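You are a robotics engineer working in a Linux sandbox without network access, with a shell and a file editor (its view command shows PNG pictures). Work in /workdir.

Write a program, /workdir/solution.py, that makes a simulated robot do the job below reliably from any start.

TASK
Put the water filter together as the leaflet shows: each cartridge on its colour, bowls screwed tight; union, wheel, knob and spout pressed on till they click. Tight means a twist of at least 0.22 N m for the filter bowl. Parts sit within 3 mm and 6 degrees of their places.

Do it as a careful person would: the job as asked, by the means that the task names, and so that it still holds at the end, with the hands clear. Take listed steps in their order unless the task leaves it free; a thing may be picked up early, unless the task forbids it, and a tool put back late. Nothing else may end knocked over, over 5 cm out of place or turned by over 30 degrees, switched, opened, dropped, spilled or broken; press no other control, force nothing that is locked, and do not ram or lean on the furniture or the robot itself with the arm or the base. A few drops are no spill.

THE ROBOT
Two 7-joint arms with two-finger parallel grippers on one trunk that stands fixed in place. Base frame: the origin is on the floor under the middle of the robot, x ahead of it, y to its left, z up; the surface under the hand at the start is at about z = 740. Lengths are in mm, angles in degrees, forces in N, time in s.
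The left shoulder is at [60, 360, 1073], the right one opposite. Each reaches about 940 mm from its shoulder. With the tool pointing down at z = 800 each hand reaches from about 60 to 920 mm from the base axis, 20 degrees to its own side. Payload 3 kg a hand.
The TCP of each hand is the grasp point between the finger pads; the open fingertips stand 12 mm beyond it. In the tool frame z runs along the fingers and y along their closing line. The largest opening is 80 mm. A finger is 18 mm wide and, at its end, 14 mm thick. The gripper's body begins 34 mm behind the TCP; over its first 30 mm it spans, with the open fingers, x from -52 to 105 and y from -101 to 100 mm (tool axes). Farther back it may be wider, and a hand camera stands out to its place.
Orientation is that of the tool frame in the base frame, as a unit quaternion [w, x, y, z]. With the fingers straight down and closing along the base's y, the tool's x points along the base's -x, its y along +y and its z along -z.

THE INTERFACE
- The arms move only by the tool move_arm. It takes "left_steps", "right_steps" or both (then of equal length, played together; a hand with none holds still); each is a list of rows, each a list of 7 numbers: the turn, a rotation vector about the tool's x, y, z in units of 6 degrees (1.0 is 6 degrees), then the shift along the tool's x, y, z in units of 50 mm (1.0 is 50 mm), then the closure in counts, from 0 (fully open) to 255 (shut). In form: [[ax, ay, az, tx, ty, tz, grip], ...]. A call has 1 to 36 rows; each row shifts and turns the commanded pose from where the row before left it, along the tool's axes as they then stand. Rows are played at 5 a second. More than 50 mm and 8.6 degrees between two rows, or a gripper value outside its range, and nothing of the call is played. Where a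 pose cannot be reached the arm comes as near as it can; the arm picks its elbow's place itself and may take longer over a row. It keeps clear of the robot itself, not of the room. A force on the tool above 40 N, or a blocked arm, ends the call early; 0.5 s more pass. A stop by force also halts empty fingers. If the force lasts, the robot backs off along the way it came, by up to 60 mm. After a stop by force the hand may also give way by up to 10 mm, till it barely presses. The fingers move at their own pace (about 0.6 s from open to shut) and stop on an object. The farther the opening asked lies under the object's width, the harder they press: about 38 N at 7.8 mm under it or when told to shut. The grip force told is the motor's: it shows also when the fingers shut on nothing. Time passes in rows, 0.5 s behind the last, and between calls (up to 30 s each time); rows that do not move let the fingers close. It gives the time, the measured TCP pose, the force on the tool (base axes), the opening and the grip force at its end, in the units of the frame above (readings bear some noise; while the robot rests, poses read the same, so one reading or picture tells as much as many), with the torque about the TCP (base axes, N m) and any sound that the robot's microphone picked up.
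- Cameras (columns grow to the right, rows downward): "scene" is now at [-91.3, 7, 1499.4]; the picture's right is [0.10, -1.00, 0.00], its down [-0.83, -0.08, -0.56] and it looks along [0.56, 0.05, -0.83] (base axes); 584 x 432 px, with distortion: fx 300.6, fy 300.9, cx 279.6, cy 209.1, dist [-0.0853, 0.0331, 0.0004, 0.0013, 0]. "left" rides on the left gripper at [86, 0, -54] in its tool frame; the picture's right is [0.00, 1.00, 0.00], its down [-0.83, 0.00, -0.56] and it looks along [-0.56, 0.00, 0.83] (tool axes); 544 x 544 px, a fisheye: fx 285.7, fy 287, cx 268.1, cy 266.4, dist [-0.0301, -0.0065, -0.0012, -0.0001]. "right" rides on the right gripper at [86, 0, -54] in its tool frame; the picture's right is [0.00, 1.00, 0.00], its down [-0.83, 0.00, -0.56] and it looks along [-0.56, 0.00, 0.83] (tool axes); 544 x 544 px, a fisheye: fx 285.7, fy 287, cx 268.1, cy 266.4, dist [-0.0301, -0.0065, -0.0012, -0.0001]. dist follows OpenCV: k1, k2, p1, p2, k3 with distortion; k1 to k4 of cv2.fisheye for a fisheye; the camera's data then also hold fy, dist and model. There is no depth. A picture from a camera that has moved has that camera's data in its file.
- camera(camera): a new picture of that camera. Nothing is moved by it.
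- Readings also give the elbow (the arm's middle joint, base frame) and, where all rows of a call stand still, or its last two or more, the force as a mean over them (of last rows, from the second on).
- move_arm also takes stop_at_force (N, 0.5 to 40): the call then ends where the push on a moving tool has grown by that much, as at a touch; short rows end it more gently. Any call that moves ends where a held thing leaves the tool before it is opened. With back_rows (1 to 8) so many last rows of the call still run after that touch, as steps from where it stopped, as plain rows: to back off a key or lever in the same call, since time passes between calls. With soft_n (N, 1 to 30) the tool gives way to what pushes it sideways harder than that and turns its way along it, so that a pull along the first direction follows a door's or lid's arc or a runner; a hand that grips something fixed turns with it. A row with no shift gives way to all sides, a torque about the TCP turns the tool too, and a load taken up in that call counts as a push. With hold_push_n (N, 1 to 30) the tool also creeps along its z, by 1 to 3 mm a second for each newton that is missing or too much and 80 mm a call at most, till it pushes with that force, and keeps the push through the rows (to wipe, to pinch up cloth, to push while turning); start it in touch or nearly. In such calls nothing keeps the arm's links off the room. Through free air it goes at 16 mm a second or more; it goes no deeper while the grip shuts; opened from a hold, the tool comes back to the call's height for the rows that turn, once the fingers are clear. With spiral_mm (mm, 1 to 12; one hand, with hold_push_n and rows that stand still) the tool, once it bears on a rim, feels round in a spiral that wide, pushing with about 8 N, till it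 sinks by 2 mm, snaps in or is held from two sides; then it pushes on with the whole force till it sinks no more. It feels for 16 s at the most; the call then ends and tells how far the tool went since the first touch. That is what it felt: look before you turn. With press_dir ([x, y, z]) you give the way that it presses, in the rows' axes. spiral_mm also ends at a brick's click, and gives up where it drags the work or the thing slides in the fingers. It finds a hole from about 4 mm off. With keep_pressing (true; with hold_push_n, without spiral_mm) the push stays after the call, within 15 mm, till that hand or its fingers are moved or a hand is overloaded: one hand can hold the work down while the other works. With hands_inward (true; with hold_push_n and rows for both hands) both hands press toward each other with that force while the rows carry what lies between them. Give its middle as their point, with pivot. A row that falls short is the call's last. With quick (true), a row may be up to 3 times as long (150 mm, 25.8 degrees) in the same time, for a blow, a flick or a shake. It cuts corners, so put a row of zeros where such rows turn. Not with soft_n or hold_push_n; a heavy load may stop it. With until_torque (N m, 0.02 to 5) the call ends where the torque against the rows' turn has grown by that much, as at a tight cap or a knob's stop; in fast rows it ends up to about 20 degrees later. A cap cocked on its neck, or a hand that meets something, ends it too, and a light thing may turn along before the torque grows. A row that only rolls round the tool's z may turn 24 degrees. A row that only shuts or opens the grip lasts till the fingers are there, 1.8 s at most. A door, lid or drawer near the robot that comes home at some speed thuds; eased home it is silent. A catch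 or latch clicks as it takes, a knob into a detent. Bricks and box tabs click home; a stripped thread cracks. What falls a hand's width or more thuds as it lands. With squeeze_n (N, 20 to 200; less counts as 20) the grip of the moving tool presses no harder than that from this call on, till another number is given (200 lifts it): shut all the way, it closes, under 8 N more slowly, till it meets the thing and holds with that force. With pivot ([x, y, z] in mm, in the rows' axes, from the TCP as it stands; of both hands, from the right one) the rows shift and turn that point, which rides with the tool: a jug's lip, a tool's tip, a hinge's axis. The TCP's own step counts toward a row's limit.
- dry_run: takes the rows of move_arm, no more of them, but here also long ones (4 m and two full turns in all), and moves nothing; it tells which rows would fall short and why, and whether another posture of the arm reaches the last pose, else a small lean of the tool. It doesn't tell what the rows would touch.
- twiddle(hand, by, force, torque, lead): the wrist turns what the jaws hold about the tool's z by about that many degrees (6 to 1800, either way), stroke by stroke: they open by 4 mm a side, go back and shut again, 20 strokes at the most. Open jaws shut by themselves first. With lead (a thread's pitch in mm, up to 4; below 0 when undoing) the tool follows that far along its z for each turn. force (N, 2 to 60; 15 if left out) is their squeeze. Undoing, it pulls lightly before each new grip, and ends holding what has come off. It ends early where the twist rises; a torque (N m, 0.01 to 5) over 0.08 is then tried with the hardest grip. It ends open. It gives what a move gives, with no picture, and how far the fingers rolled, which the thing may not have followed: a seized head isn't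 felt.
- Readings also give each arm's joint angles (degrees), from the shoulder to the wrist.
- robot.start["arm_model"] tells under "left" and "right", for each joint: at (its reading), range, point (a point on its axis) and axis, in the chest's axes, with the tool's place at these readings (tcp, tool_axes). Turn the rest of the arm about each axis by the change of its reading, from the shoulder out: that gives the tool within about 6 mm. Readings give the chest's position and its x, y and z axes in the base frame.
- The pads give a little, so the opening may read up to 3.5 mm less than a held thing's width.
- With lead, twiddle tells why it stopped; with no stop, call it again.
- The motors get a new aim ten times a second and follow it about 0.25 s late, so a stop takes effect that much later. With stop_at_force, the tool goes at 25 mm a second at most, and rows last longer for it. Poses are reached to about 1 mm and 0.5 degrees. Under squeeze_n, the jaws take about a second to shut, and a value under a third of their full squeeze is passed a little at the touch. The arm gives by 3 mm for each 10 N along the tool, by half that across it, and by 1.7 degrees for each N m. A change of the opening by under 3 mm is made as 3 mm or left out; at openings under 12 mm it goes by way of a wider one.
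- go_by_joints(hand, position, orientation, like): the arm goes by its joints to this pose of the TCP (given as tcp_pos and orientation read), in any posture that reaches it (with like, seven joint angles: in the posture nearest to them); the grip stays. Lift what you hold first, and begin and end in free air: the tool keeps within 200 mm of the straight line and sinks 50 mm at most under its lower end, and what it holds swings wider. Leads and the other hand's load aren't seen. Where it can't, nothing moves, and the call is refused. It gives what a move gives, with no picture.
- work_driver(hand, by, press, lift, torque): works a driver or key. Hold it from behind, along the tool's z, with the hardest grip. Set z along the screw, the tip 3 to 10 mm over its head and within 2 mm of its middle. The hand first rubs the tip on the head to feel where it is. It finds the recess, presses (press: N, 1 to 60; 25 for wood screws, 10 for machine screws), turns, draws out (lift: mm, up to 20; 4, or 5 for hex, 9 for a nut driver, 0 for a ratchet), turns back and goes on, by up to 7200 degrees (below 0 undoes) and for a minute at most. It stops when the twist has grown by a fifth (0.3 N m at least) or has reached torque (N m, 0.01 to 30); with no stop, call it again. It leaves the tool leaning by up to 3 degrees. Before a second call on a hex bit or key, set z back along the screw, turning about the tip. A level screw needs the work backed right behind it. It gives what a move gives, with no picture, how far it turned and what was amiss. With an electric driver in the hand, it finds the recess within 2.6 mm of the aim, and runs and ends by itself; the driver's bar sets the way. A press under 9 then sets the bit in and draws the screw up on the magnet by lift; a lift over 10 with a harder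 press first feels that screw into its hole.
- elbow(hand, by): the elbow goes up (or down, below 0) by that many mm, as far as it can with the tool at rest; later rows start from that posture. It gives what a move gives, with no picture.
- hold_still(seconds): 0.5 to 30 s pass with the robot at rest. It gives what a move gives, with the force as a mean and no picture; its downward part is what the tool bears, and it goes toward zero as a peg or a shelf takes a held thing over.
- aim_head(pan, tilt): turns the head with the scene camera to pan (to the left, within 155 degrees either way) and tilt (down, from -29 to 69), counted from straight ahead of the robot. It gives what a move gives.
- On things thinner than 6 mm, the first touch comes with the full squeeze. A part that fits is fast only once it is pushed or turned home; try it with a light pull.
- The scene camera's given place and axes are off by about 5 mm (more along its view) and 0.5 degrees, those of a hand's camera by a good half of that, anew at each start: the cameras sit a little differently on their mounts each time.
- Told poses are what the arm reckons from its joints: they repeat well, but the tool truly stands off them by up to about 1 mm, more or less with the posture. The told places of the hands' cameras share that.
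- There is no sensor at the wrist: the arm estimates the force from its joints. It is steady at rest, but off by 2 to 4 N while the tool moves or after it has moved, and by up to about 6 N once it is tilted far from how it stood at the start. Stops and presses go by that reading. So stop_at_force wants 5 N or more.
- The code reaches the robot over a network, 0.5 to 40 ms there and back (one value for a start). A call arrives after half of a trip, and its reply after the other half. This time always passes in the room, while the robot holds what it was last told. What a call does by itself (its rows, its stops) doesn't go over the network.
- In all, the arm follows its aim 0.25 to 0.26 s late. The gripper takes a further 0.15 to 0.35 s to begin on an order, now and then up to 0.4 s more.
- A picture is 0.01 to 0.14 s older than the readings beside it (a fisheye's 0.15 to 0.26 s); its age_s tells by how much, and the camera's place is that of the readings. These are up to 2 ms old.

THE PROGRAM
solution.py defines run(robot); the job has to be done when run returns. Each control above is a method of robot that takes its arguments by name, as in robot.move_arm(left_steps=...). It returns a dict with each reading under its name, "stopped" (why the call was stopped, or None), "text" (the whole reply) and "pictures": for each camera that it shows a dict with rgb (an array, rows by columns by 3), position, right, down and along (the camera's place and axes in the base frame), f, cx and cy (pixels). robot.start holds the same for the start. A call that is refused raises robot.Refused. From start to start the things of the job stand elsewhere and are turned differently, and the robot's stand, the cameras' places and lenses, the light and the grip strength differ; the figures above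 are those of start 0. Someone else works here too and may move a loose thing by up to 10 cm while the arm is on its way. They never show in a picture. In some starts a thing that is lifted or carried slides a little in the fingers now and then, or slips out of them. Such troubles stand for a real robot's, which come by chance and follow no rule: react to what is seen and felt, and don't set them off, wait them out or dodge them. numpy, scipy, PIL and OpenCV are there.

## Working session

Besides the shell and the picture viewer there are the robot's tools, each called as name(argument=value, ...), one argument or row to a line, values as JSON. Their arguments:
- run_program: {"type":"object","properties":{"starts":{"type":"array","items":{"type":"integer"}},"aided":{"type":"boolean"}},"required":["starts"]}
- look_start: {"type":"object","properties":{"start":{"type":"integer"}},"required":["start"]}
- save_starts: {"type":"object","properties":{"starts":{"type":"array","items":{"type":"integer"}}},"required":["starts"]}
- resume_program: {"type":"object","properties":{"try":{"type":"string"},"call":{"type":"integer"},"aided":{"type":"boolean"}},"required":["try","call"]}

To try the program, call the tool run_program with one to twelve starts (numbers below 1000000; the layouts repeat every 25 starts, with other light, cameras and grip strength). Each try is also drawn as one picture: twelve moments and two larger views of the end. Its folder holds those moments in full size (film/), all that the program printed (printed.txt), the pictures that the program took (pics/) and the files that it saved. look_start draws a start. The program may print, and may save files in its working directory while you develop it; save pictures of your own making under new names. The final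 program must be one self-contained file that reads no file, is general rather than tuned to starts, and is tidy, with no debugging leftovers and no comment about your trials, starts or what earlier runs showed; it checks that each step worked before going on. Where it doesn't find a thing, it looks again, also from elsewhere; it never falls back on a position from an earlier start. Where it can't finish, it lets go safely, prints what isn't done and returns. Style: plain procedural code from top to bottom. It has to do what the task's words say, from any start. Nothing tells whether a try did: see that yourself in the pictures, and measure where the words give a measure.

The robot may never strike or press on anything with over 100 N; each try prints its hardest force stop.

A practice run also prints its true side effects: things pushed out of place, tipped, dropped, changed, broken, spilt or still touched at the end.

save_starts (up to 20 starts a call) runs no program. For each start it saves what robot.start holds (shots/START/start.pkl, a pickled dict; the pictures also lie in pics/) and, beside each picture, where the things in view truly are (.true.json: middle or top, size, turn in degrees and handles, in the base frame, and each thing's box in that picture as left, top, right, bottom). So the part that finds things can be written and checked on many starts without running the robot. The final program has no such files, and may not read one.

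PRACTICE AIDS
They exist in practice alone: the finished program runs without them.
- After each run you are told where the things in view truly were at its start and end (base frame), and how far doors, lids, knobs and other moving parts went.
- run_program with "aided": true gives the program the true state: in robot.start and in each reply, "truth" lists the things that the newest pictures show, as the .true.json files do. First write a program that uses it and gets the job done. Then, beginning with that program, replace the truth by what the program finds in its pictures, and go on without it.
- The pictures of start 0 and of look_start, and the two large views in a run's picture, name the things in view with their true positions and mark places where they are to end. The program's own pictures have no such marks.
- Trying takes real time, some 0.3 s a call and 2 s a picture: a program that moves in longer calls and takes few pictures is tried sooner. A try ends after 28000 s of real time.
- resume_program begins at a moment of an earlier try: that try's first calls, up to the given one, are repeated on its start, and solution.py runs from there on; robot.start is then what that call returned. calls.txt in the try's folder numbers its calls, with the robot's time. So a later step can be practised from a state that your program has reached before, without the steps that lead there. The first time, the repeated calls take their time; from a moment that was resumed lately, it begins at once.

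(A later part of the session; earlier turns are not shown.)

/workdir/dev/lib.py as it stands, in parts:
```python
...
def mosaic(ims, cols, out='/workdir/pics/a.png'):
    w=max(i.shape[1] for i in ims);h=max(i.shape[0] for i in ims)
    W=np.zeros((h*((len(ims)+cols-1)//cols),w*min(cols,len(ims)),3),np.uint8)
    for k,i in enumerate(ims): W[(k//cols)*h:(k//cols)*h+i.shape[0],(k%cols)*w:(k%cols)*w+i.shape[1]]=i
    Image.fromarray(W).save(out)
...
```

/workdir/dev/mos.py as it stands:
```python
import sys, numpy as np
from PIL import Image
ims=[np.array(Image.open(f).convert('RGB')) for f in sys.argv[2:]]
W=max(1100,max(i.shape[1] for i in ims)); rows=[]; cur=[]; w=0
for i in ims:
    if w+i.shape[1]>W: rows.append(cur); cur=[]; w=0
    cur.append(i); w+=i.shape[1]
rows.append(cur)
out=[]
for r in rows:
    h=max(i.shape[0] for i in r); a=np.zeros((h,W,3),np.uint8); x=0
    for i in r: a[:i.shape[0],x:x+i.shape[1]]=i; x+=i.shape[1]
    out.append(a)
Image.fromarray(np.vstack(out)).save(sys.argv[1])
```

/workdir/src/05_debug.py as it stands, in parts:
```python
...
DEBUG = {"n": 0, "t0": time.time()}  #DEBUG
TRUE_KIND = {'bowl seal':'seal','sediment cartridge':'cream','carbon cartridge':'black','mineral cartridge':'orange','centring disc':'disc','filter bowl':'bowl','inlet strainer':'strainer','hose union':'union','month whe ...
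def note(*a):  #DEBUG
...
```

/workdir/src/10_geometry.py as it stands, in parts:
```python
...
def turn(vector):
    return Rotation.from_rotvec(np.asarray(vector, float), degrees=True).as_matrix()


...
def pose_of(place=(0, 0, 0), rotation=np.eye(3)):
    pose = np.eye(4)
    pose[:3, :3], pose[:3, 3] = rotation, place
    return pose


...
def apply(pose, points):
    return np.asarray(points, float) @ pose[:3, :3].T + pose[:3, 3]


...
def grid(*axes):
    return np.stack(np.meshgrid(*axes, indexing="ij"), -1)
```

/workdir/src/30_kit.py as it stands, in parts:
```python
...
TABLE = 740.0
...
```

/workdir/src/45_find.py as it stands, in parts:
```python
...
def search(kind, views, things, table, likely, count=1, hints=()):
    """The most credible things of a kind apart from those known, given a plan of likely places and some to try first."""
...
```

View /tmp/m.png

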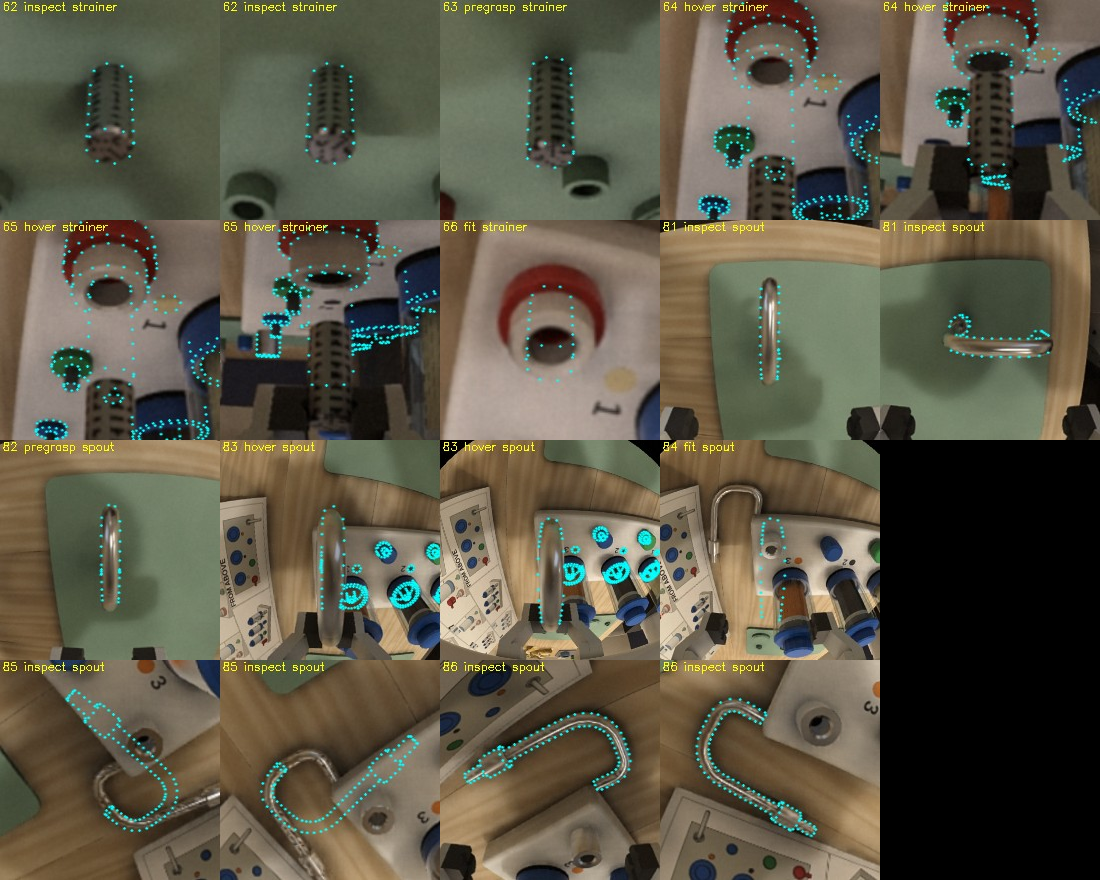

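```bash
cd /workdir && ls runs/035_start40/pics | tail -4; ls runs/035_start40 | grep -v jpg | tr '\n' ' '; tail -3 runs/035_start40/calls.txt | cut -c1-300; for s in 38 39 40 41; do echo "--- $s"; awk '/^==/{step=$2 $3} /^  load \[/{a=b;b=$0} /load is/{print step "|" a "|" b "|" $0}' runs/035_start$s/log.txt | sed 's/  */ /g; s/ load is r0.00//; s/ load //g; s/call//' | python3 -c "
import sys,re
for l in sys.stdin:
    st,a,b,c=l.strip().split('|')
    n=lambda s:[float(x) for x in re.findall(r'-?\d+\.?\d*',s)]
    A,B=n(a),n(b); m=re.search(r'd([\d.]+) t(\d+)/(\d+)',c)
    bad = (m and (float(m[1])>2.5 or (abs(int(m[2])-int(m[3]))>2))) or B[6]>A[6]+0.05 
    if bad: print(st,A,B,c)
"; done
```

```text
688_right.json
688_right.png
697_right.json
697_right.png
calls.txt cell0.pkl.gz cell1.pkl.gz cell10.pkl.gz cell11.pkl.gz cell12.pkl.gz cell13.pkl.gz cell14.pkl.gz cell15.pkl.gz cell16.pkl.gz cell2.pkl.gz cell3.pkl.gz cell4.pkl.gz cell5.pkl.gz cell6.pkl.gz cell7.pkl.gz cell8.pkl.gz cell9.pkl.gz cellS1.pkl.gz cellS2.pkl.gz film film.png log.txt pics printed.txt solution.py 641 1620.5 s elbow
642 1621.6 s move_arm
643 1625.1 s move_arm
--- 38
seal1 [-0.5, 0.8, 0.0, -0.2, -1.1, -0.0, 0.3] [1.2, 0.2, -0.7, -0.5, -3.0, -0.0, 0.5]  d1.6 t3/1 w 3.8
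seal3 [1.2, 1.1, 0.0, -0.2, -1.1, -0.0, 0.4] [2.5, 0.3, -1.6, -0.3, -2.9, -0.0, 0.5]  d3.0 t3/1 w 3.8
seal3 [-0.4, 0.6, -0.0, 0.0, 0.5, 0.0, 0.5] [0.0, 0.4, -0.5, -0.3, 0.4, 0.0, 0.4]  d2.7 t0/3 w 3.8
creamcartridge [1.7, 0.7, 0.0, 0.2, -1.5, -0.0, 0.4] [0.6, 0.7, 1.9, 0.3, -0.1, -0.0, 0.5]  d1.6 t0/1 w 35.8
creamcartridge [0.3, 0.1, 0.0, -0.2, 0.2, -0.0, 0.5] [0.1, 0.0, 0.4, -0.2, -0.1, -0.0, 0.6]  d1.3 t0/1 w 37.0
orangecartridge [-0.4, -0.4, 0.4, -0.1, 0.6, 0.0, 0.5] [-0.4, -0.4, 0.4, -0.0, 0.6, 0.0, 0.6]  d0.9 t90/90 w 36.0
disc2 [-0.5, -0.1, 0.0, -0.1, -1.1, 0.0, 0.5] [-1.6, -0.1, 0.8, -0.2, -0.1, 0.0, 0.6]  d0.6 t1/1 w 40.3
bowl1 [-0.2, 0.0, 0.0, 0.1, 0.1, 0.0, 0.5] [0.4, 0.2, -0.4, 0.3, -0.4, 0.0, 0.6]  d1.2 t0/1 w 55.9
bowl1 [-0.2, 0.6, 0.0, 0.7, 0.1, -0.0, 0.5] [-0.0, 0.6, -0.7, 0.9, 0.5, 0.0, 0.6]  d1.2 t0/1 w 32.6
bowl2 [2.0, -0.5, 0.0, 0.2, -0.8, 0.0, 0.4] [-0.5, -0.7, 1.3, -0.5, 0.1, -0.0, 0.6]  d1.5 t1/1 w 55.7
bowl2 [1.2, -0.0, 0.0, 0.4, -0.3, -0.0, 0.5] [1.4, -0.1, -0.5, 0.5, -0.2, -0.0, 0.6]  d0.5 t1/0 w 32.6
bowl3 [1.4, 0.2, -0.0, -0.0, -0.2, 0.0, 0.5] [0.5, 0.3, 1.0, 0.1, -0.1, 0.0, 0.7]  d0.9 t0/0 w 56.2
strainer [-0.1, 0.7, 0.0, 0.0, -1.4, 0.0, 0.5] [0.9, 0.6, -1.4, -0.0, -2.2, -0.0, 0.6]  d0.9 t2/1 w 12.5
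union [-0.2, 0.4, -0.0, 0.3, -0.3, 0.0, 0.4] [0.5, 0.0, -1.2, -0.8, -0.3, -0.2, 0.5]  d1.0 t1/1 y-0 w 33.1
knob [2.2, 0.1, 0.0, -0.2, 0.9, 0.0, 0.2] [-1.5, -0.5, 1.5, -0.7, 0.9, -0.0, 0.5]  [546, -36, 834] t1 w 23.5
knob [0.2, 0.5, -0.0, 0.2, 0.4, 0.0, 0.5] [0.0, 0.5, 0.1, 0.2, -0.1, 0.0, 0.6]  [545, -33, 811] t0 w 23.5
spout [-0.9, 1.0, -0.0, 0.2, 0.1, 0.5, 0.4] [-28.0, 1.4, -4.1, 0.4, 15.2, 0.3, 0.6]  [627, -63, 895] t15 w 9.1
--- 39
seal3 [-1.4, 1.1, 0.0, 0.8, -1.1, -0.0, 0.4] [0.3, 0.3, -1.5, 0.4, -1.7, -0.0, 0.6]  d1.4 t2/2 w 4.0
creamcartridge [-1.3, -0.6, 0.0, 0.0, 1.2, 0.0, 0.5] [-1.7, -0.6, 0.4, -0.1, 1.0, -0.0, 0.6]  d0.8 t1/0 w 36.7
creamcartridge [0.2, -0.4, 0.0, -0.1, 0.2, -0.0, 0.5] [-0.1, -0.3, 0.6, 0.0, -0.2, 0.0, 0.6]  d1.1 t0/1 w 36.7
disc1 [-1.0, -0.3, 0.0, -0.1, -0.1, 0.0, 0.4] [-2.5, -0.8, 1.0, -0.7, 0.9, 0.0, 0.5]  d0.6 t0/1 w 40.3
bowl1 [2.2, 0.2, 0.0, 0.8, -0.8, -0.0, 0.4] [0.5, 0.0, 0.9, 0.7, -0.2, 0.0, 0.6]  d1.2 t1/1 w 55.8
bowl3 [1.4, -0.2, 0.0, -0.3, -1.6, 0.0, 0.5] [-0.5, 0.3, 1.4, -0.1, -0.3, -0.0, 0.7]  d1.5 t0/0 w 56.0
union [-0.4, -0.9, -0.0, -0.2, -0.1, 0.6, 0.5] [-0.2, -0.9, -0.3, -0.2, -0.1, 0.1, 0.6]  d1.1 t0/1 y0 w 32.8
wheel [1.9, -1.0, 0.0, 0.1, 0.0, 0.0, 0.5] [2.3, -1.1, 0.1, 0.0, -0.7, 0.0, 0.6]  d1.8 t0/1 w 30.8
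wheel [0.9, -0.2, 0.0, -0.0, -0.4, 0.0, 0.5] [0.7, -0.1, 0.2, 0.1, -0.7, -0.0, 0.6]  d2.5 t0/1 w 30.8
knob [2.0, -1.1, 0.0, -0.2, -1.3, -0.0, 0.3] [0.2, -1.2, 1.3, 0.2, 2.9, 0.0, 0.5]  [444, -24, 833] t3 w 23.8
--- 40
seal1 [1.3, 1.6, 0.0, 0.1, -2.3, -0.0, 0.4] [2.8, 0.9, -1.5, 0.3, -2.9, -0.0, 0.5]  d1.4 t0/1 w 4.0
seal1 [1.2, 1.0, 0.0, -0.4, -1.7, -0.0, 0.4] [3.0, 0.2, -1.4, -0.3, -2.7, 0.0, 0.5]  d3.2 t3/1 w 4.0
seal3 [1.2, 1.7, 0.0, -0.3, -1.4, 0.0, 0.4] [2.1, 1.2, -1.2, -0.5, -2.9, -0.0, 0.5]  d1.3 t0/1 w 4.0
seal3 [1.0, 1.3, 0.0, 0.2, -1.5, 0.0, 0.4] [2.2, 1.1, -1.0, 0.2, -2.4, 0.0, 0.5]  d1.4 t0/1 w 4.0
orangecartridge [-0.9, 1.1, -0.0, 0.2, 0.4, -0.0, 0.6] [-1.1, 1.2, 0.4, 0.3, 0.0, 0.0, 0.7]  d0.7 t0/0 w 36.8
orangecartridge [-0.1, 0.0, 0.0, 0.1, 0.4, -0.0, 0.6] [-0.1, 0.1, 0.4, 0.1, -0.3, 0.0, 0.7]  d0.6 t1/0 w 36.8
disc2 [0.7, 0.6, 0.0, 0.2, -0.7, 0.0, 0.5] [2.2, 0.6, -0.8, 0.6, -2.3, -0.1, 0.6]  d1.5 t1/1 w 40.0
disc3 [2.2, -0.3, 0.0, 0.1, 1.1, -0.0, 0.4] [1.7, -0.4, 0.8, -0.0, 0.2, 0.0, 0.6]  d1.4 t1/1 w 40.0
disc3 [0.3, -0.1, 0.0, -0.1, -0.7, 0.0, 0.3] [-0.4, 0.1, 0.8, 0.1, -1.1, 0.0, 0.6]  d1.7 t1/1 w 40.0
bowl1 [2.2, 0.1, 0.0, 0.2, -1.2, -0.0, 0.4] [0.2, -0.1, 1.1, 0.3, -0.3, -0.0, 0.6]  d1.4 t0/0 w 56.4
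bowl1 [1.4, 1.2, 0.0, 1.0, -1.4, -0.0, 0.4] [1.5, 1.3, -0.3, 0.4, 0.7, -0.0, 0.5]  d1.9 t1/0 w 32.8
bowl3 [1.8, 0.2, 0.0, 0.1, -1.3, -0.0, 0.4] [-0.5, 0.0, 1.7, 0.2, 0.2, 0.0, 0.7]  d0.9 t0/0 w 56.0
strainer [0.9, 0.4, 0.0, -0.1, 0.7, -0.0, 0.6] [-8.0, 0.2, -3.7, -0.0, 16.3, -0.0, 0.7]  d4.5 t16/1 w 12.8
strainer [-0.3, 0.3, 0.0, -0.2, 1.4, -0.0, 0.4] [-2.4, 0.1, -6.2, -0.3, 3.9, -0.0, 0.6]  d13.4 t4/24 w 12.8
union [-1.1, -0.4, 0.1, -0.6, 1.1, 1.2, 0.3] [-0.1, -0.7, -3.8, 0.0, 3.5, 1.4, 0.5]  d1.9 t3/5 y0 w 32.8
wheel [2.7, 0.7, 0.0, 0.2, 1.1, -0.0, 0.1] [1.1, 0.3, 1.4, -1.5, 1.1, -0.0, 0.6]  d1.6 t2/2 w 30.8
wheel [-1.0, 0.4, -0.0, 0.3, 0.1, 0.0, 0.5] [-0.0, 0.2, -0.4, -0.4, 0.1, 0.0, 0.6]  d1.4 t0/0 w 30.4
knob [1.2, 0.0, -0.0, -0.0, 0.2, -0.0, 0.2] [6.8, 0.1, 0.6, -0.3, -6.7, 0.0, 0.5]  [521, -103, 835] t7 w 23.6
knob [-0.2, -0.1, -0.0, -0.0, 0.5, -0.0, 0.5] [-3.5, -0.1, 1.4, 1.2, 6.8, 0.0, 0.6]  [517, -105, 811] t0 w 23.6
spout [-0.3, -1.1, -0.1, -0.6, 0.3, -0.1, 0.7] [-0.4, -1.2, -0.7, -0.6, 0.4, -0.0, 0.8]  [481, -181, 873] t0 w 9.2
--- 41
seal1 [1.1, -0.1, 0.0, -0.3, -1.6, 0.0, 0.5] [1.7, -0.2, -0.6, -0.1, -2.3, 0.0, 0.6]  d1.3 t1/1 w 3.7
seal1 [0.8, 0.2, 0.0, -0.1, -0.3, -0.0, 0.5] [1.3, 0.0, -0.7, -0.3, -1.2, -0.0, 0.6]  d1.6 t0/1 w 3.7
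seal2 [2.0, 0.3, 0.0, -0.6, -0.6, 0.0, 0.4] [2.4, 0.2, 0.2, -1.6, -1.4, 0.0, 0.5]  d1.0 t0/3 w 3.7
seal3 [1.0, -0.2, -0.0, -0.2, -0.2, 0.0, 0.4] [2.7, -0.5, -1.5, -0.5, -1.1, -0.0, 0.5]  d2.8 t1/1 w 3.7
orangecartridge [0.9, -0.4, 0.0, 0.2, 0.2, -0.0, 0.6] [0.6, -0.1, 1.0, 0.3, -0.4, -0.0, 0.7]  d2.1 t0/0 w 37.1
orangecartridge [0.3, -0.4, -0.0, -0.1, 0.2, -0.0, 0.6] [-0.2, -0.3, 1.4, -0.1, -0.6, 0.0, 0.7]  d1.2 t1/1 w 37.1
bowl1 [3.9, 0.7, 0.0, 0.2, -1.8, 0.0, 0.5] [2.2, 1.0, 1.3, 0.4, -0.2, 0.0, 0.7]  d1.9 t2/1 w 56.4
bowl2 [0.5, 0.6, 0.0, -0.5, -1.1, 0.0, 0.4] [-1.0, 0.2, 0.8, -0.6, -0.6, -0.0, 0.6]  d0.6 t1/0 w 55.8
bowl3 [0.9, 1.0, -0.4, 0.2, -0.4, -0.0, 0.5] [1.1, 0.9, -0.3, 0.4, -0.7, 0.0, 0.6]  d1.0 t90/90 w 56.1
bowl3 [0.9, 0.3, 0.0, -0.4, -0.4, -0.0, 0.5] [0.0, 0.1, 0.4, -0.5, 0.1, -0.0, 0.6]  d2.0 t1/1 w 56.4
union [0.1, -0.3, -0.1, -0.2, -0.4, 0.2, 0.5] [-0.0, -0.2, -0.7, -0.4, 3.2, -0.4, 0.6]  d1.1 t1/1 y1 w 32.6
wheel [0.0, -0.7, -0.0, -0.2, -0.3, 0.0, 0.1] [0.9, -0.1, -1.6, 0.0, -0.8, 0.0, 0.6]  d1.8 t1/2 w 30.9
wheel [0.7, 0.2, 0.0, 0.1, -0.3, 0.0, 0.3] [3.8, 0.0, -1.0, 0.0, 1.3, -0.0, 0.6]  d5.5 t1/2 w 30.9
knob [-0.9, -0.8, 0.0, -0.2, 3.0, 0.0, 0.3] [2.5, -0.9, -1.8, -0.6, 3.5, -0.0, 0.4]  [458, -60, 827] t4 w 23.5
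knob [0.5, 0.2, -0.0, 0.2, 0.6, -0.0, 0.3] [-0.9, 0.3, 0.8, 0.1, 2.0, -0.0, 0.4]  [459, -60, 808] t1 w 23.5
spout [0.2, -0.5, -0.5, -0.3, 1.0, -0.2, 0.6] [16.0, 0.2, 4.5, -0.1, -7.9, 0.3, 0.7]  [506, 5, 869] t8 w 9.2
spout [-1.1, 0.3, -0.3, 0.3, 0.6, -0.2, 0.6] [-20.2, -1.1, -2.3, -0.3, 10.1, -0.6, 0.7]  [522, 1, 872] t10 w 9.2
spout [-1.0, -0.7, -0.4, -0.1, 0.8, -1.8, 0.4] [-24.6, -1.1, -3.8, -0.3, 14.9, -2.4, 0.5]  [512, 3, 869] t1 w 9.2
spout [1.9, 2.3, 0.6, 0.7, -1.1, 1.3, 0.5] [8.5, 1.6, 2.0, 0.5, -4.5, 0.6, 0.7]  [509, 4, 869] t5 w 9.2
```

```bash
cd /workdir && cat > dev/st.sh <<'E'
# st.sh rundir "step name" [all]: the log of one step
awk -v s="== $2" 'index($0,"==")==1{on=(index($0,s)==1)} on' /workdir/runs/$1/log.txt | ( [ -n "$3" ] && cat || grep -v -E '^  (load|base)' ) | sed 's/np.float64//g; s/stopped in row [0-9]* ([a-z]* hand): //; s/the force on the tool changed.*/touch/; s/  */ /g' | cut -c1-130
E
sh dev/st.sh 035_start38 "disc 1"; sh dev/st.sh 035_start41 "disc 3";  sh dev/st.sh 035_start38 "seal 3"; sh dev/st.sh 035_start41 "seal 2"; grep -h -E "^ work" runs/035_*/log.txt | sed 's/  */ /g' | tr '\n' ';'
```

```text
== disc 1 call 288
inspect left disc r0.41 d10.8 t180/0
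no plan
base ['r0.53 d1.2 t0/0 y0 c0.53', 'r0.12 d127.9 t0/0 y180 c0.12']
leaflet ['r0.76 [791, 126, 872] t60 c0.59']
bowl ['r0.59 d0.9 t97/97 c0.59', 'r0.53 d1.0 t90/90 c0.53', 'r0.53 d1.0 t90/90 c0.53', 'r0.10 d97.4 t91/90 c0.10']
union ['r0.65 d1.2 t1/0 y-0 c0.65']
wheel ['r0.50 d1.3 t21/23 c0.50']
knob ['r0.62 [413, -206, 759] t0 c0.62']
disc ['r0.46 d0.3 t1/0 c0.46', 'r0.43 d0.8 t4/0 c0.43', 'r0.32 d1.5 t1/3 c0.32', 'r0.37 d216.1 t175/0 c0.23']
spout ['r0.43 [402, -303, 814] t2 c0.43', 'r0.22 [380, 689, 757] t91 c0.19']
strainer ['r0.49 d0.8 t0/0 c0.49', 'r0.37 d556.0 t90/0 c0.18']
surveyed call 348 747.5 891
inspect left disc r0.39 d0.6 t0/0
disc 1 left cost 2.0 lean 0.0 seat t 789.1 919
 pregrasp r0.41 d0.5 t0/0 moved [-0. 0.1 0.2] paint 0.8 0.8
 down [0.6 0.3 0.6] None
 shut 40.1 42.0 of 41.8
 host [ 0.2 -0. 0. ] 0.4
 host [0.1 0.1 0. ] 0.5
 insert [0.6 0.2 1.1] [-1.9, -2.6, 2.8] 0
 seen [0.4 0.7 0.1] r0.40 d0.7 t1/0 0.9
== disc 3 call 272
inspect left disc r0.50 d10.1 t178/0
no plan
base ['r0.57 d1.4 t0/0 y-0 c0.57']
leaflet ['r0.78 [796, -79, 873] t60 c0.60']
bowl ['r0.55 d1.5 t90/90 c0.55', 'r0.54 d1.4 t90/91 c0.54', 'r0.50 d1.5 t90/90 c0.50', 'r0.30 d88.0 t90/90 c0.30']
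union ['r0.71 d1.7 t15/17 y1 c0.71']
wheel ['r0.49 d1.2 t9/0 c0.49']
knob ['r0.53 [533, -527, 755] t19 c0.53']
disc ['r0.44 d1.0 t1/0 c0.44', 'r0.34 d214.8 t176/0 c0.21']
spout ['r0.38 [394, -445, 814] t1 c0.38', 'r0.33 [418, 598, 750] t89 c0.18']
strainer ['r0.56 d1.2 t0/0 c0.56', 'r0.29 d475.3 t90/0 c0.17']
surveyed call 332 677.7 831
inspect left disc r0.52 d1.6 t1/0
disc 3 left cost 4.3 lean 10.0 seat t 719.5 858
 pregrasp r0.48 d1.6 t1/0 moved [-0. 0. -0.] paint 0.8 0.8
 down [-0.1 0.1 -0.1] None
 shut 40.5 42.0 of 41.8
 host [-0.2 0.9 0. ] 0.6
 host [0.2 0.2 0. ] 0.6
 insert [ 1.4 -0.5 0.3] [-1.0, 1.0, -0.3] 0
 seen [ 0.3 -0.5 0.1] r0.59 d1.4 t0/0 0.2
== seal 3 call 138
inspect left seal r0.49 d0.5 t1/0
seal 3 left cost 2.7 lean 0.0 seat t 316.1 421
 pregrasp r0.44 d0.7 t1/0 moved [-0.1 -0.1 0.4] paint 0.8 0.9
 down [-0.1 -0.5 0.5] touch
 shut 3.8 41.9 of 3.9
 insert [ 0.5 -0.3 16.6] [-0.9, -2.1, 4.2] 0
 work [ 0.9 -0.1 16.9] [-8.7, 1.3, 21.6]
 work [ 0.8 -0.1 17.1] [-8.7, 2.8, 28.4]
 work [-0. -0.4 16.5] [-9.2, 4.2, 30.2]
 seen [0.7 0.4 9.8] r0.38 d3.8 t2/11 1.9
 work [ 1.6 -3.4 16.4] [-3.9, -1.9, 20.0]
 work [ 1.2 -2.9 16.1] [-2.8, -5.6, 28.7]
 work [ 0.7 -2.8 16.1] [-0.1, -10.8, 30.0]
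 seen [ 0.2 0. 15.3] r0.60 d0.7 t2/3 1.7
 work [ 1.5 -1.2 12.4] [-4.3, -2.4, 17.4]
 work [ 1. -0.8 -1. ] [-6.6, 0.0, 28.3]
 seen [ 0.1 -0.7 -0.1] r0.65 d1.3 t1/0 1.3
== seal 2 call 109
inspect left seal r0.66 d1.9 t1/0
seal 2 left cost 2.5 lean 0.0 seat t 242.1 346
 pregrasp r0.65 d1.8 t1/0 moved [ 0. 0. -0.] paint 0.8 0.9
 down [0.4 0.1 0.1] touch
 shut 3.7 42.0 of 3.9
 insert [-0. 0. 16.9] [0.0, 1.1, 0.7] 0
 work [ 0.4 -0.4 14.1] [-4.6, 6.4, 21.5]
 work [ 0.5 -0.3 13.8] [-5.7, 5.9, 27.7]
 ! move_arm None the force on the tool passed its limit at 68 N (the readings are from after the stop); the commanded pose is now 
 work [ 0.5 0.2 11.1] [-0.8, 0.6, 1.3]
 seen [ 0.5 -0.5 8.9] r0.46 d2.0 t2/10 1.7
 work [ 1. 0.6 -1. ] [-3.6, 10.3, 20.2]
 seen [-0.2 -0.5 -0.1] r0.68 d1.4 t1/0 1.1
 work [ 1.4 0.3 15.7] [-3.5, 0.1, 18.6]; work [ 0.3 -0.2 -0.7] [-3.4, 4.6, 27.5]; work [-0. -0.3 9. ] [-7.1, 2.0, 18.5]; work [ 0.3 0.1 -0.6] [-7.7, 5.7, 28.2]; work [ 0.9 -0.1 16.9] [-8.7, 1.3, 21.6]; work [ 0.8 -0.1 17.1] [-8.7, 2.8, 28.4]; work [-0. -0.4 16.5] [-9.2, 4.2, 30.2]; work [ 1.6 -3.4 16.4] [-3.9, -1.9, 20.0]; work [ 1.2 -2.9 16.1] [-2.8, -5.6, 28.7]; work [ 0.7 -2.8 16.1] [-0.1, -10.8, 30.0]; work [ 1.5 -1.2 12.4] [-4.3, -2.4, 17.4]; work [ 1. -0.8 -1. ] [-6.6, 0.0, 28.3]; work [ 0.5 -0.9 1. ] [-1.1, 2.2, 14.0]; work [ 0.6 0.5 15.6] [-3.6, 3.9, 20.0]; work [-0.3 -0.5 -1.1] [-7.7, 5.5, 27.7]; work [ 0.3 -1.1 10.5] [-6.0, 3.3, 18.7]; work [ 0.5 -1.1 -1.1] [-7.5, 3.7, 28.6]; work [ 2.2 -1. 0.1] [0.3, 0.0, 14.6]; work [-0.2 -2. -0.6] [-7.1, 1.5, 17.1]; work [ 0.2 -1.9 -0.7] [-5.6, 3.0, 20.6]; work [ 0.6 -0.6 -0.9] [-2.0, 4.0, 16.9]; work [ 0.4 -0.4 14.1] [-4.6, 6.4, 21.5]; work [ 0.5 -0.3 13.8] [-5.7, 5.9, 27.7]; work [ 0.5 0.2 11.1] [-0.8, 0.6, 1.3]; work [ 1. 0.6 -1. ] [-3.6, 10.3, 20.2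]; work [ 0.5 -1.2 -0.1] [-3.1, 3.7, 17.0];
```

```bash
cd /workdir && python dev/mos.py /tmp/m.png runs/035_start39/*inspect_wheel*.jpg runs/035_start39/*fit_wheel*.jpg runs/035_start39/*inspect_knob*.jpg runs/035_start39/*fit_knob*.jpg runs/035_start38/s0*inspect_disc.jpg runs/035_start41/*hover_wheel.jpg runs/035_start41/*fit_seal.jpg runs/035_start38/*fit_seal.jpg; cat dev/lib.py | head -50; cat dev/p2.sh dev/exp1.py; ls dev
```

```text
# development access to the program's parts
import glob, json, sys, pickle
from PIL import Image
for _f in sorted(glob.glob('/workdir/src/[0-9]*.py')):
    exec(compile(open(_f).read(), _f, 'exec'), globals())
CAM_NOM = pose_of([86,0,-54], np.array([[0,1,0],[-.8265,0,-.563],[-.563,0,.8265]]).T)
def loadview(path, fix=np.eye(4), w=80):
    p = json.load(open(path.replace('.png','.json'))); p['rgb'] = np.array(Image.open(path).convert('RGB'))
    R = Rotation.from_matrix(np.array([p['right'],p['down'],p['along']]).T).as_matrix()
    v = make_view(p, pose_of(p['position'], R)@inverse(CAM_NOM), w); v['name']=path.split('/')[-1]; v['pose']=v['told']@fix
    return v
def crop(v,p,r,size=300,gamma=.8):
    c=project(v,np.array([p],float))[0]; r=r*286/np.linalg.norm(v['pose'][:3,3]-p); sc=size/(2*r)
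    return cv2.warpAffine((255*(v['rgb']/255.)**gamma).astype(np.uint8),np.array([[sc,0,-(c[0]-r)*sc],[0,sc,-(c[1]-r)*sc]]),(size,size),flags=cv2.INTER_CUBIC)
def overlay(view, things, box=None, sc=4, size=None):
    pts=[seen_edges(s,p,view,[t for t in things if t[1] is not p])[1] for s,p in things]
    pts=np.vstack(pts)
    if box is None:
        if not len(pts): return np.zeros((size or 10,size or 10,3),np.uint8)
        lo,hi=pts.min(0)-10,pts.max(0)+10
        if size: m=(lo+hi)/2; r=(hi-lo).max()/2; lo,hi=m-r,m+r
        box=(*lo,*hi)
    if size: sc=size/(box[2]-box[0])
    W,H=(size,size) if size else (int((box[2]-box[0])*sc),int((box[3]-box[1])*sc))
    M=np.array([[sc,0,-box[0]*sc],[0,sc,-box[1]*sc]])
    im=cv2.warpAffine(view['rgb'],M,(W,H),flags=cv2.INTER_CUBIC)
    for p in pts: cv2.circle(im,tuple(int(x) for x in np.round((p-box[:2])*sc*16)),14,(0,255,255),-1,cv2.LINE_AA,4)
    cv2.putText(im,view.get('name',''),(2,10),0,.35,(255,255,0),1)
    return im
def mosaic(ims, cols, out='/workdir/pics/a.png'):
    w=max(i.shape[1] for i in ims);h=max(i.shape[0] for i in ims)
    W=np.zeros((h*((len(ims)+cols-1)//cols),w*min(cols,len(ims)),3),np.uint8)
    for k,i in enumerate(ims): W[(k//cols)*h:(k//cols)*h+i.shape[0],(k%cols)*w:(k%cols)*w+i.shape[1]]=i
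    Image.fromarray(W).save(out)
def pstr(p): return f"{p[:3,3].round(2)} z={p[:3,2].round(3)} yaw={heading(p[:3,0]):.2f}"
np.set_printoptions(suppress=True, linewidth=170)
# run a script over run dirs on two cores
export OMP_NUM_THREADS=1 OPENBLAS_NUM_THREADS=1; cd /workdir/dev; S=$1; shift
printf '%s\n' "$@" | xargs -P2 -I{} sh -c "python $S {} > {}/$(basename $S .py).txt 2>&1"
for d in "$@"; do cat $d/$(basename $S .py).txt; done
import sys; sys.path.insert(0,'/workdir/dev')
from lib import *
def begin(robot,d,n):
    cell=pickle.load(gzip.open(f'/workdir/runs/{d}/cell{n}.pkl.gz')); cell['robot']=robot; cell['reading']=dict(robot.start)
    cell["ground"] = np.float32(cell["ground"]); cell["clutter"] = np.float32(cell["clutter"])
    cell["bare"] = np.unpackbits(cell["bare"])[:cell["ground"].size].reshape(cell["ground"].shape) > 0
    cell['opening']={h:cell['reading'][h+'_width'] for h in SIDE}
    return cell
def truths(cell,h,name):
    r=command(cell,'camera',camera=h); return [t for t in r['truth'] if name in t['name']]
__pycache__
base0.py
base3.pkl
base_fit.pkl
base_fit2.pkl
data.py
ed.py
exp0.py
exp1.py
fitgeo.py
geo.py
he25.pkl
lg.sh
lib.py
log.txt
mos.py
p2.sh
prof.py
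rd.py
sheet.py
short.sh
st.sh
state.pkl
state2.pkl
state3.pkl
state4.pkl
state5.pkl
state6.pkl
state7.pkl
state8.pkl
state9.pkl
t_ba.py
t_ba2.py
t_ba3.py
t_ba4.py
t_base.py
t_base2.py
t_base3.py
t_cal.py
t_col.py
t_find.py
t_he.py
t_paint.py
t_parts.py
t_plan.py
t_seal.py
t_show.py
t_spout.py
t_spout2.py
t_spout3.py
t_spout4.py
t_survey.py
t_tint.py
t_x.py
```

View /tmp/m.png

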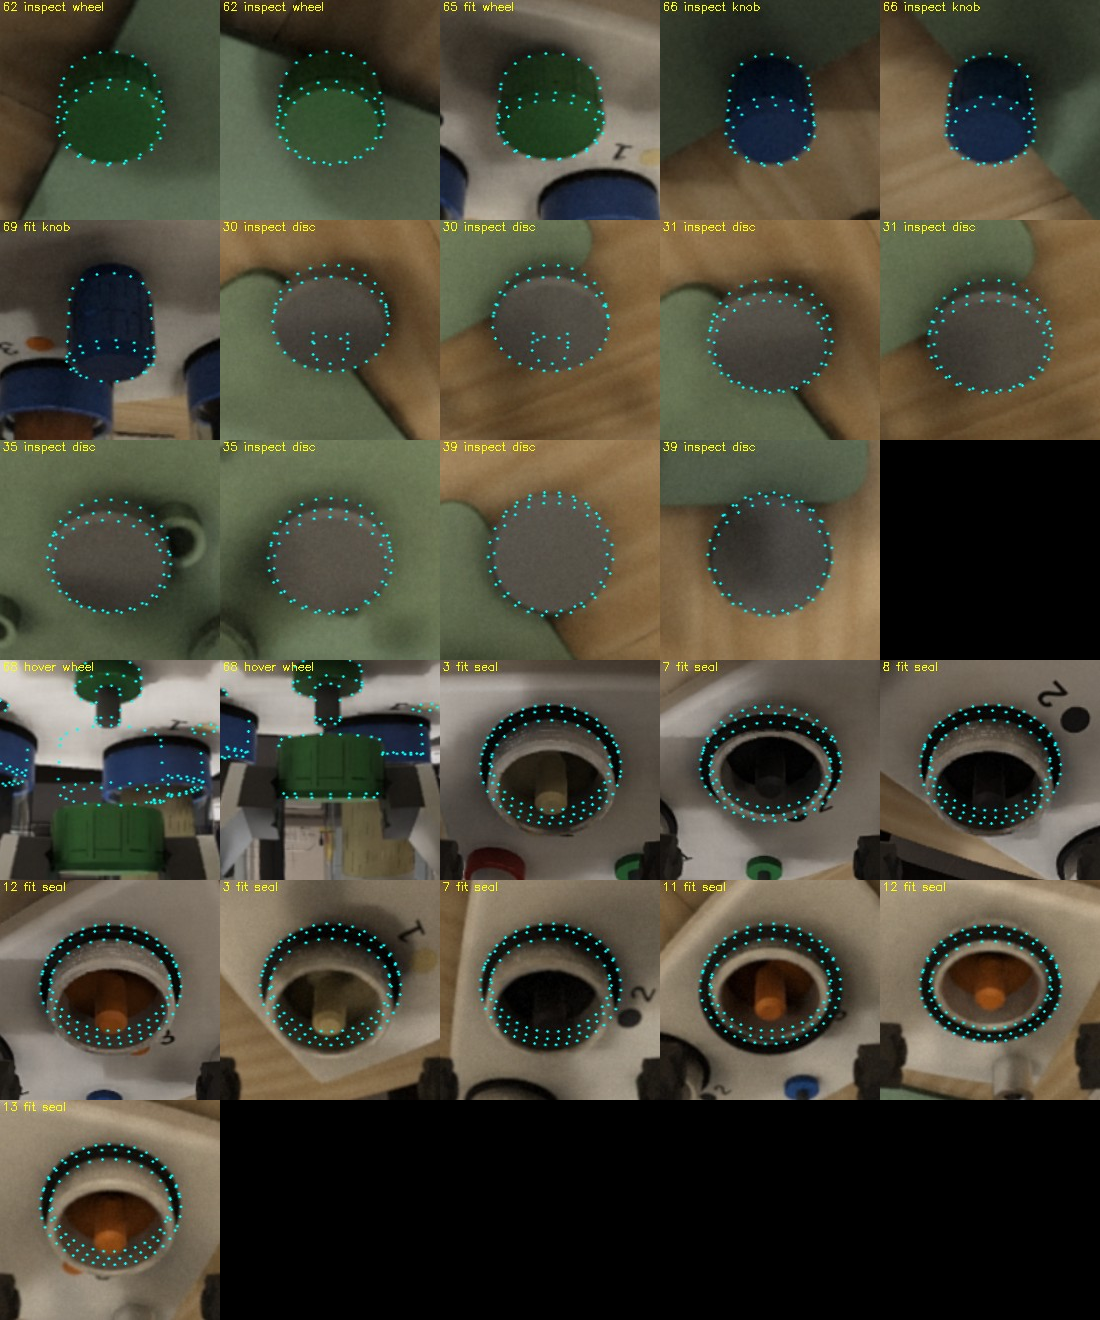

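```bash
cd /workdir/dev && cat > t_order.py <<'E'
from rd import *
ims=[]
for s in range(25):
    t=[x for x in json.load(open(glob.glob(f'/workdir/shots/{s}/pics/*scene*.true.json')[0]))['things'] if x['name']=='filter base'][0]
    B=pose_of([*t['centre'][:2],TABLE],turn(Z*t['yaw'])); best=None
    P=apply(B,grid(np.arange(-150,150,1.5),np.arange(70,-70,-1.5),[52])[:,:,0].transpose(1,0,2))
    for f in glob.glob(f'/workdir/shots/{s}/pics/*.png'):
        if 'true' in f or 'marked' in f: continue
        j=json.load(open(f.replace('.png','.json'))); rgb=np.array(Image.open(f).convert('RGB'))
        if 'scene' in f:
            R=np.array([j['right'],j['down'],j['along']]).T; q=(P-j['position'])@R
            px=cv2.projectPoints(q.reshape(-1,3),np.zeros(3),np.zeros(3),np.array([[j['f'],0,j['cx']],[0,j['fy'],j['cy']],[0,0,1]]),np.array(j['dist']))[0].reshape(*P.shape[:2],2)
            best=cv2.remap(rgb,np.float32(px),None,cv2.INTER_CUBIC)
    best=np.uint8(np.clip(best*(200/np.percentile(best,80)),0,255)); cv2.putText(best,str(s),(2,10),0,.4,(255,255,0),1); ims.append(best)
mosaic(ims,5,'/tmp/m.png')
E
python t_order.py
```

```text
(no output)
```

View /tmp/m.png

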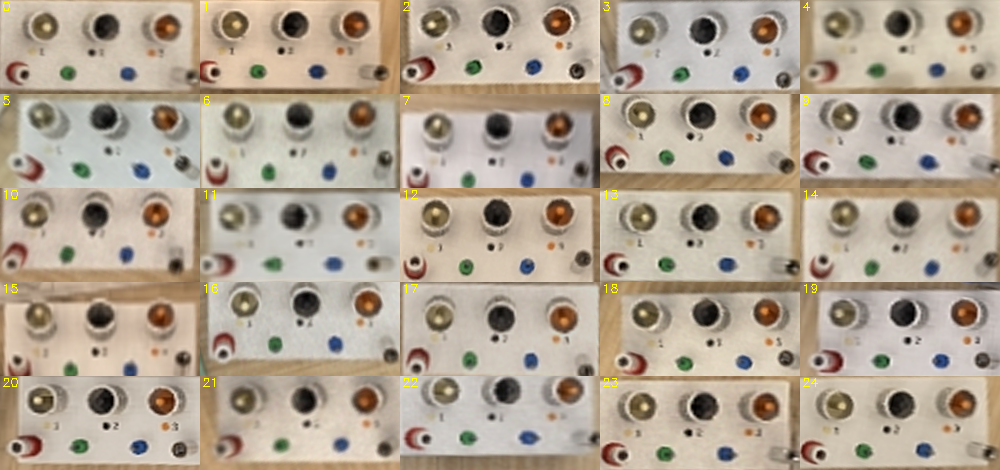

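```bash
cd /workdir
sed -n 392,412p runs/035_start40/calls.txt | tr '\n' ';'; ls runs/035_start40/*bowl*.jpg | tail -12 | tr '\n' ' '; cat dev/ed.py; python - <<'E'
import pickle
s=pickle.load(open('/workdir/shots/1/start.pkl','rb')); m=s['arm_model']['left']
for k in m: print(k, m[k])
E
```

```text
392 992.9 s move_arm;393 992.9 s camera;394 996.0 s move_arm;395 997.4 s move_arm;396 998.8 s move_arm;397 1002.9 s move_arm;398 1002.9 s camera;399 1003.9 s elbow;400 1009.2 s move_arm;401 1009.3 s camera;402 1012.6 s move_arm;403 1012.6 s camera;404 1016.3 s move_arm;405 1016.3 s camera;406 1019.6 s move_arm;407 1019.6 s camera;408 1020.6 s elbow;409 1024.2 s move_arm;410 1027.3 s move_arm;411 1027.3 s camera;412 1030.6 s move_arm;runs/035_start40/s050_inspect_bowl.jpg runs/035_start40/s051_pregrasp_bowl.jpg runs/035_start40/s052_inspect_bowl.jpg runs/035_start40/s053_pregrasp_bowl.jpg runs/035_start40/s054_inspect_bowl.jpg runs/035_start40/s055_pregrasp_bowl.jpg runs/035_start40/s056_inspect_bowl.jpg runs/035_start40/s057_pregrasp_bowl.jpg runs/035_start40/s058_inspect_bowl.jpg runs/035_start40/s059_pregrasp_bowl.jpg runs/035_start40/s060_hover_bowl.jpg runs/035_start40/s061_fit_bowl.jpg def sub(f, a, b, n=1):
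    f='/workdir/src/'+[x for x in __import__('os').listdir('/workdir/src') if x.startswith(f)][0]
    s=open(f).read(); assert s.count(a)>=1, (f,a); open(f,'w').write(s.replace(a,b) if n==0 else s.replace(a,b,n))
at [0.5, -4.16, 0.29, 135.87, 0.03, 48.28, 0.81]
range [[-164.0, 164.0], [-99.0, 99.0], [-164.0, 164.0], [6.0, 174.0], [-164.0, 164.0], [-33.0, 179.0], [-209.0, 119.0]]
point [[60.0, 360.0, 0.0], [60.0, 360.0, 0.0], [37.1, 360.2, 315.2], [119.3, 359.1, 321.2], [460.9, 354.4, 127.2], [460.9, 354.4, 127.2], [548.9, 353.2, 20.3]]
axis [[0.0, 0.0, -1.0], [0.0088, 1.0, 0.0], [0.0726, -0.0006, -0.9974], [0.0138, 0.9999, 0.0004], [-0.7464, 0.01, 0.6654], [0.0135, 0.9999, 0.0], [-0.0002, 0.0, 1.0]]
slides [False, False, False, False, False, False, False]
tcp [548.9, 353.2, -79.7]
tool_axes [[-1.0, -0.0006, -0.0002], [-0.0006, 1.0, 0.0], [0.0002, 0.0, -1.0]]
```

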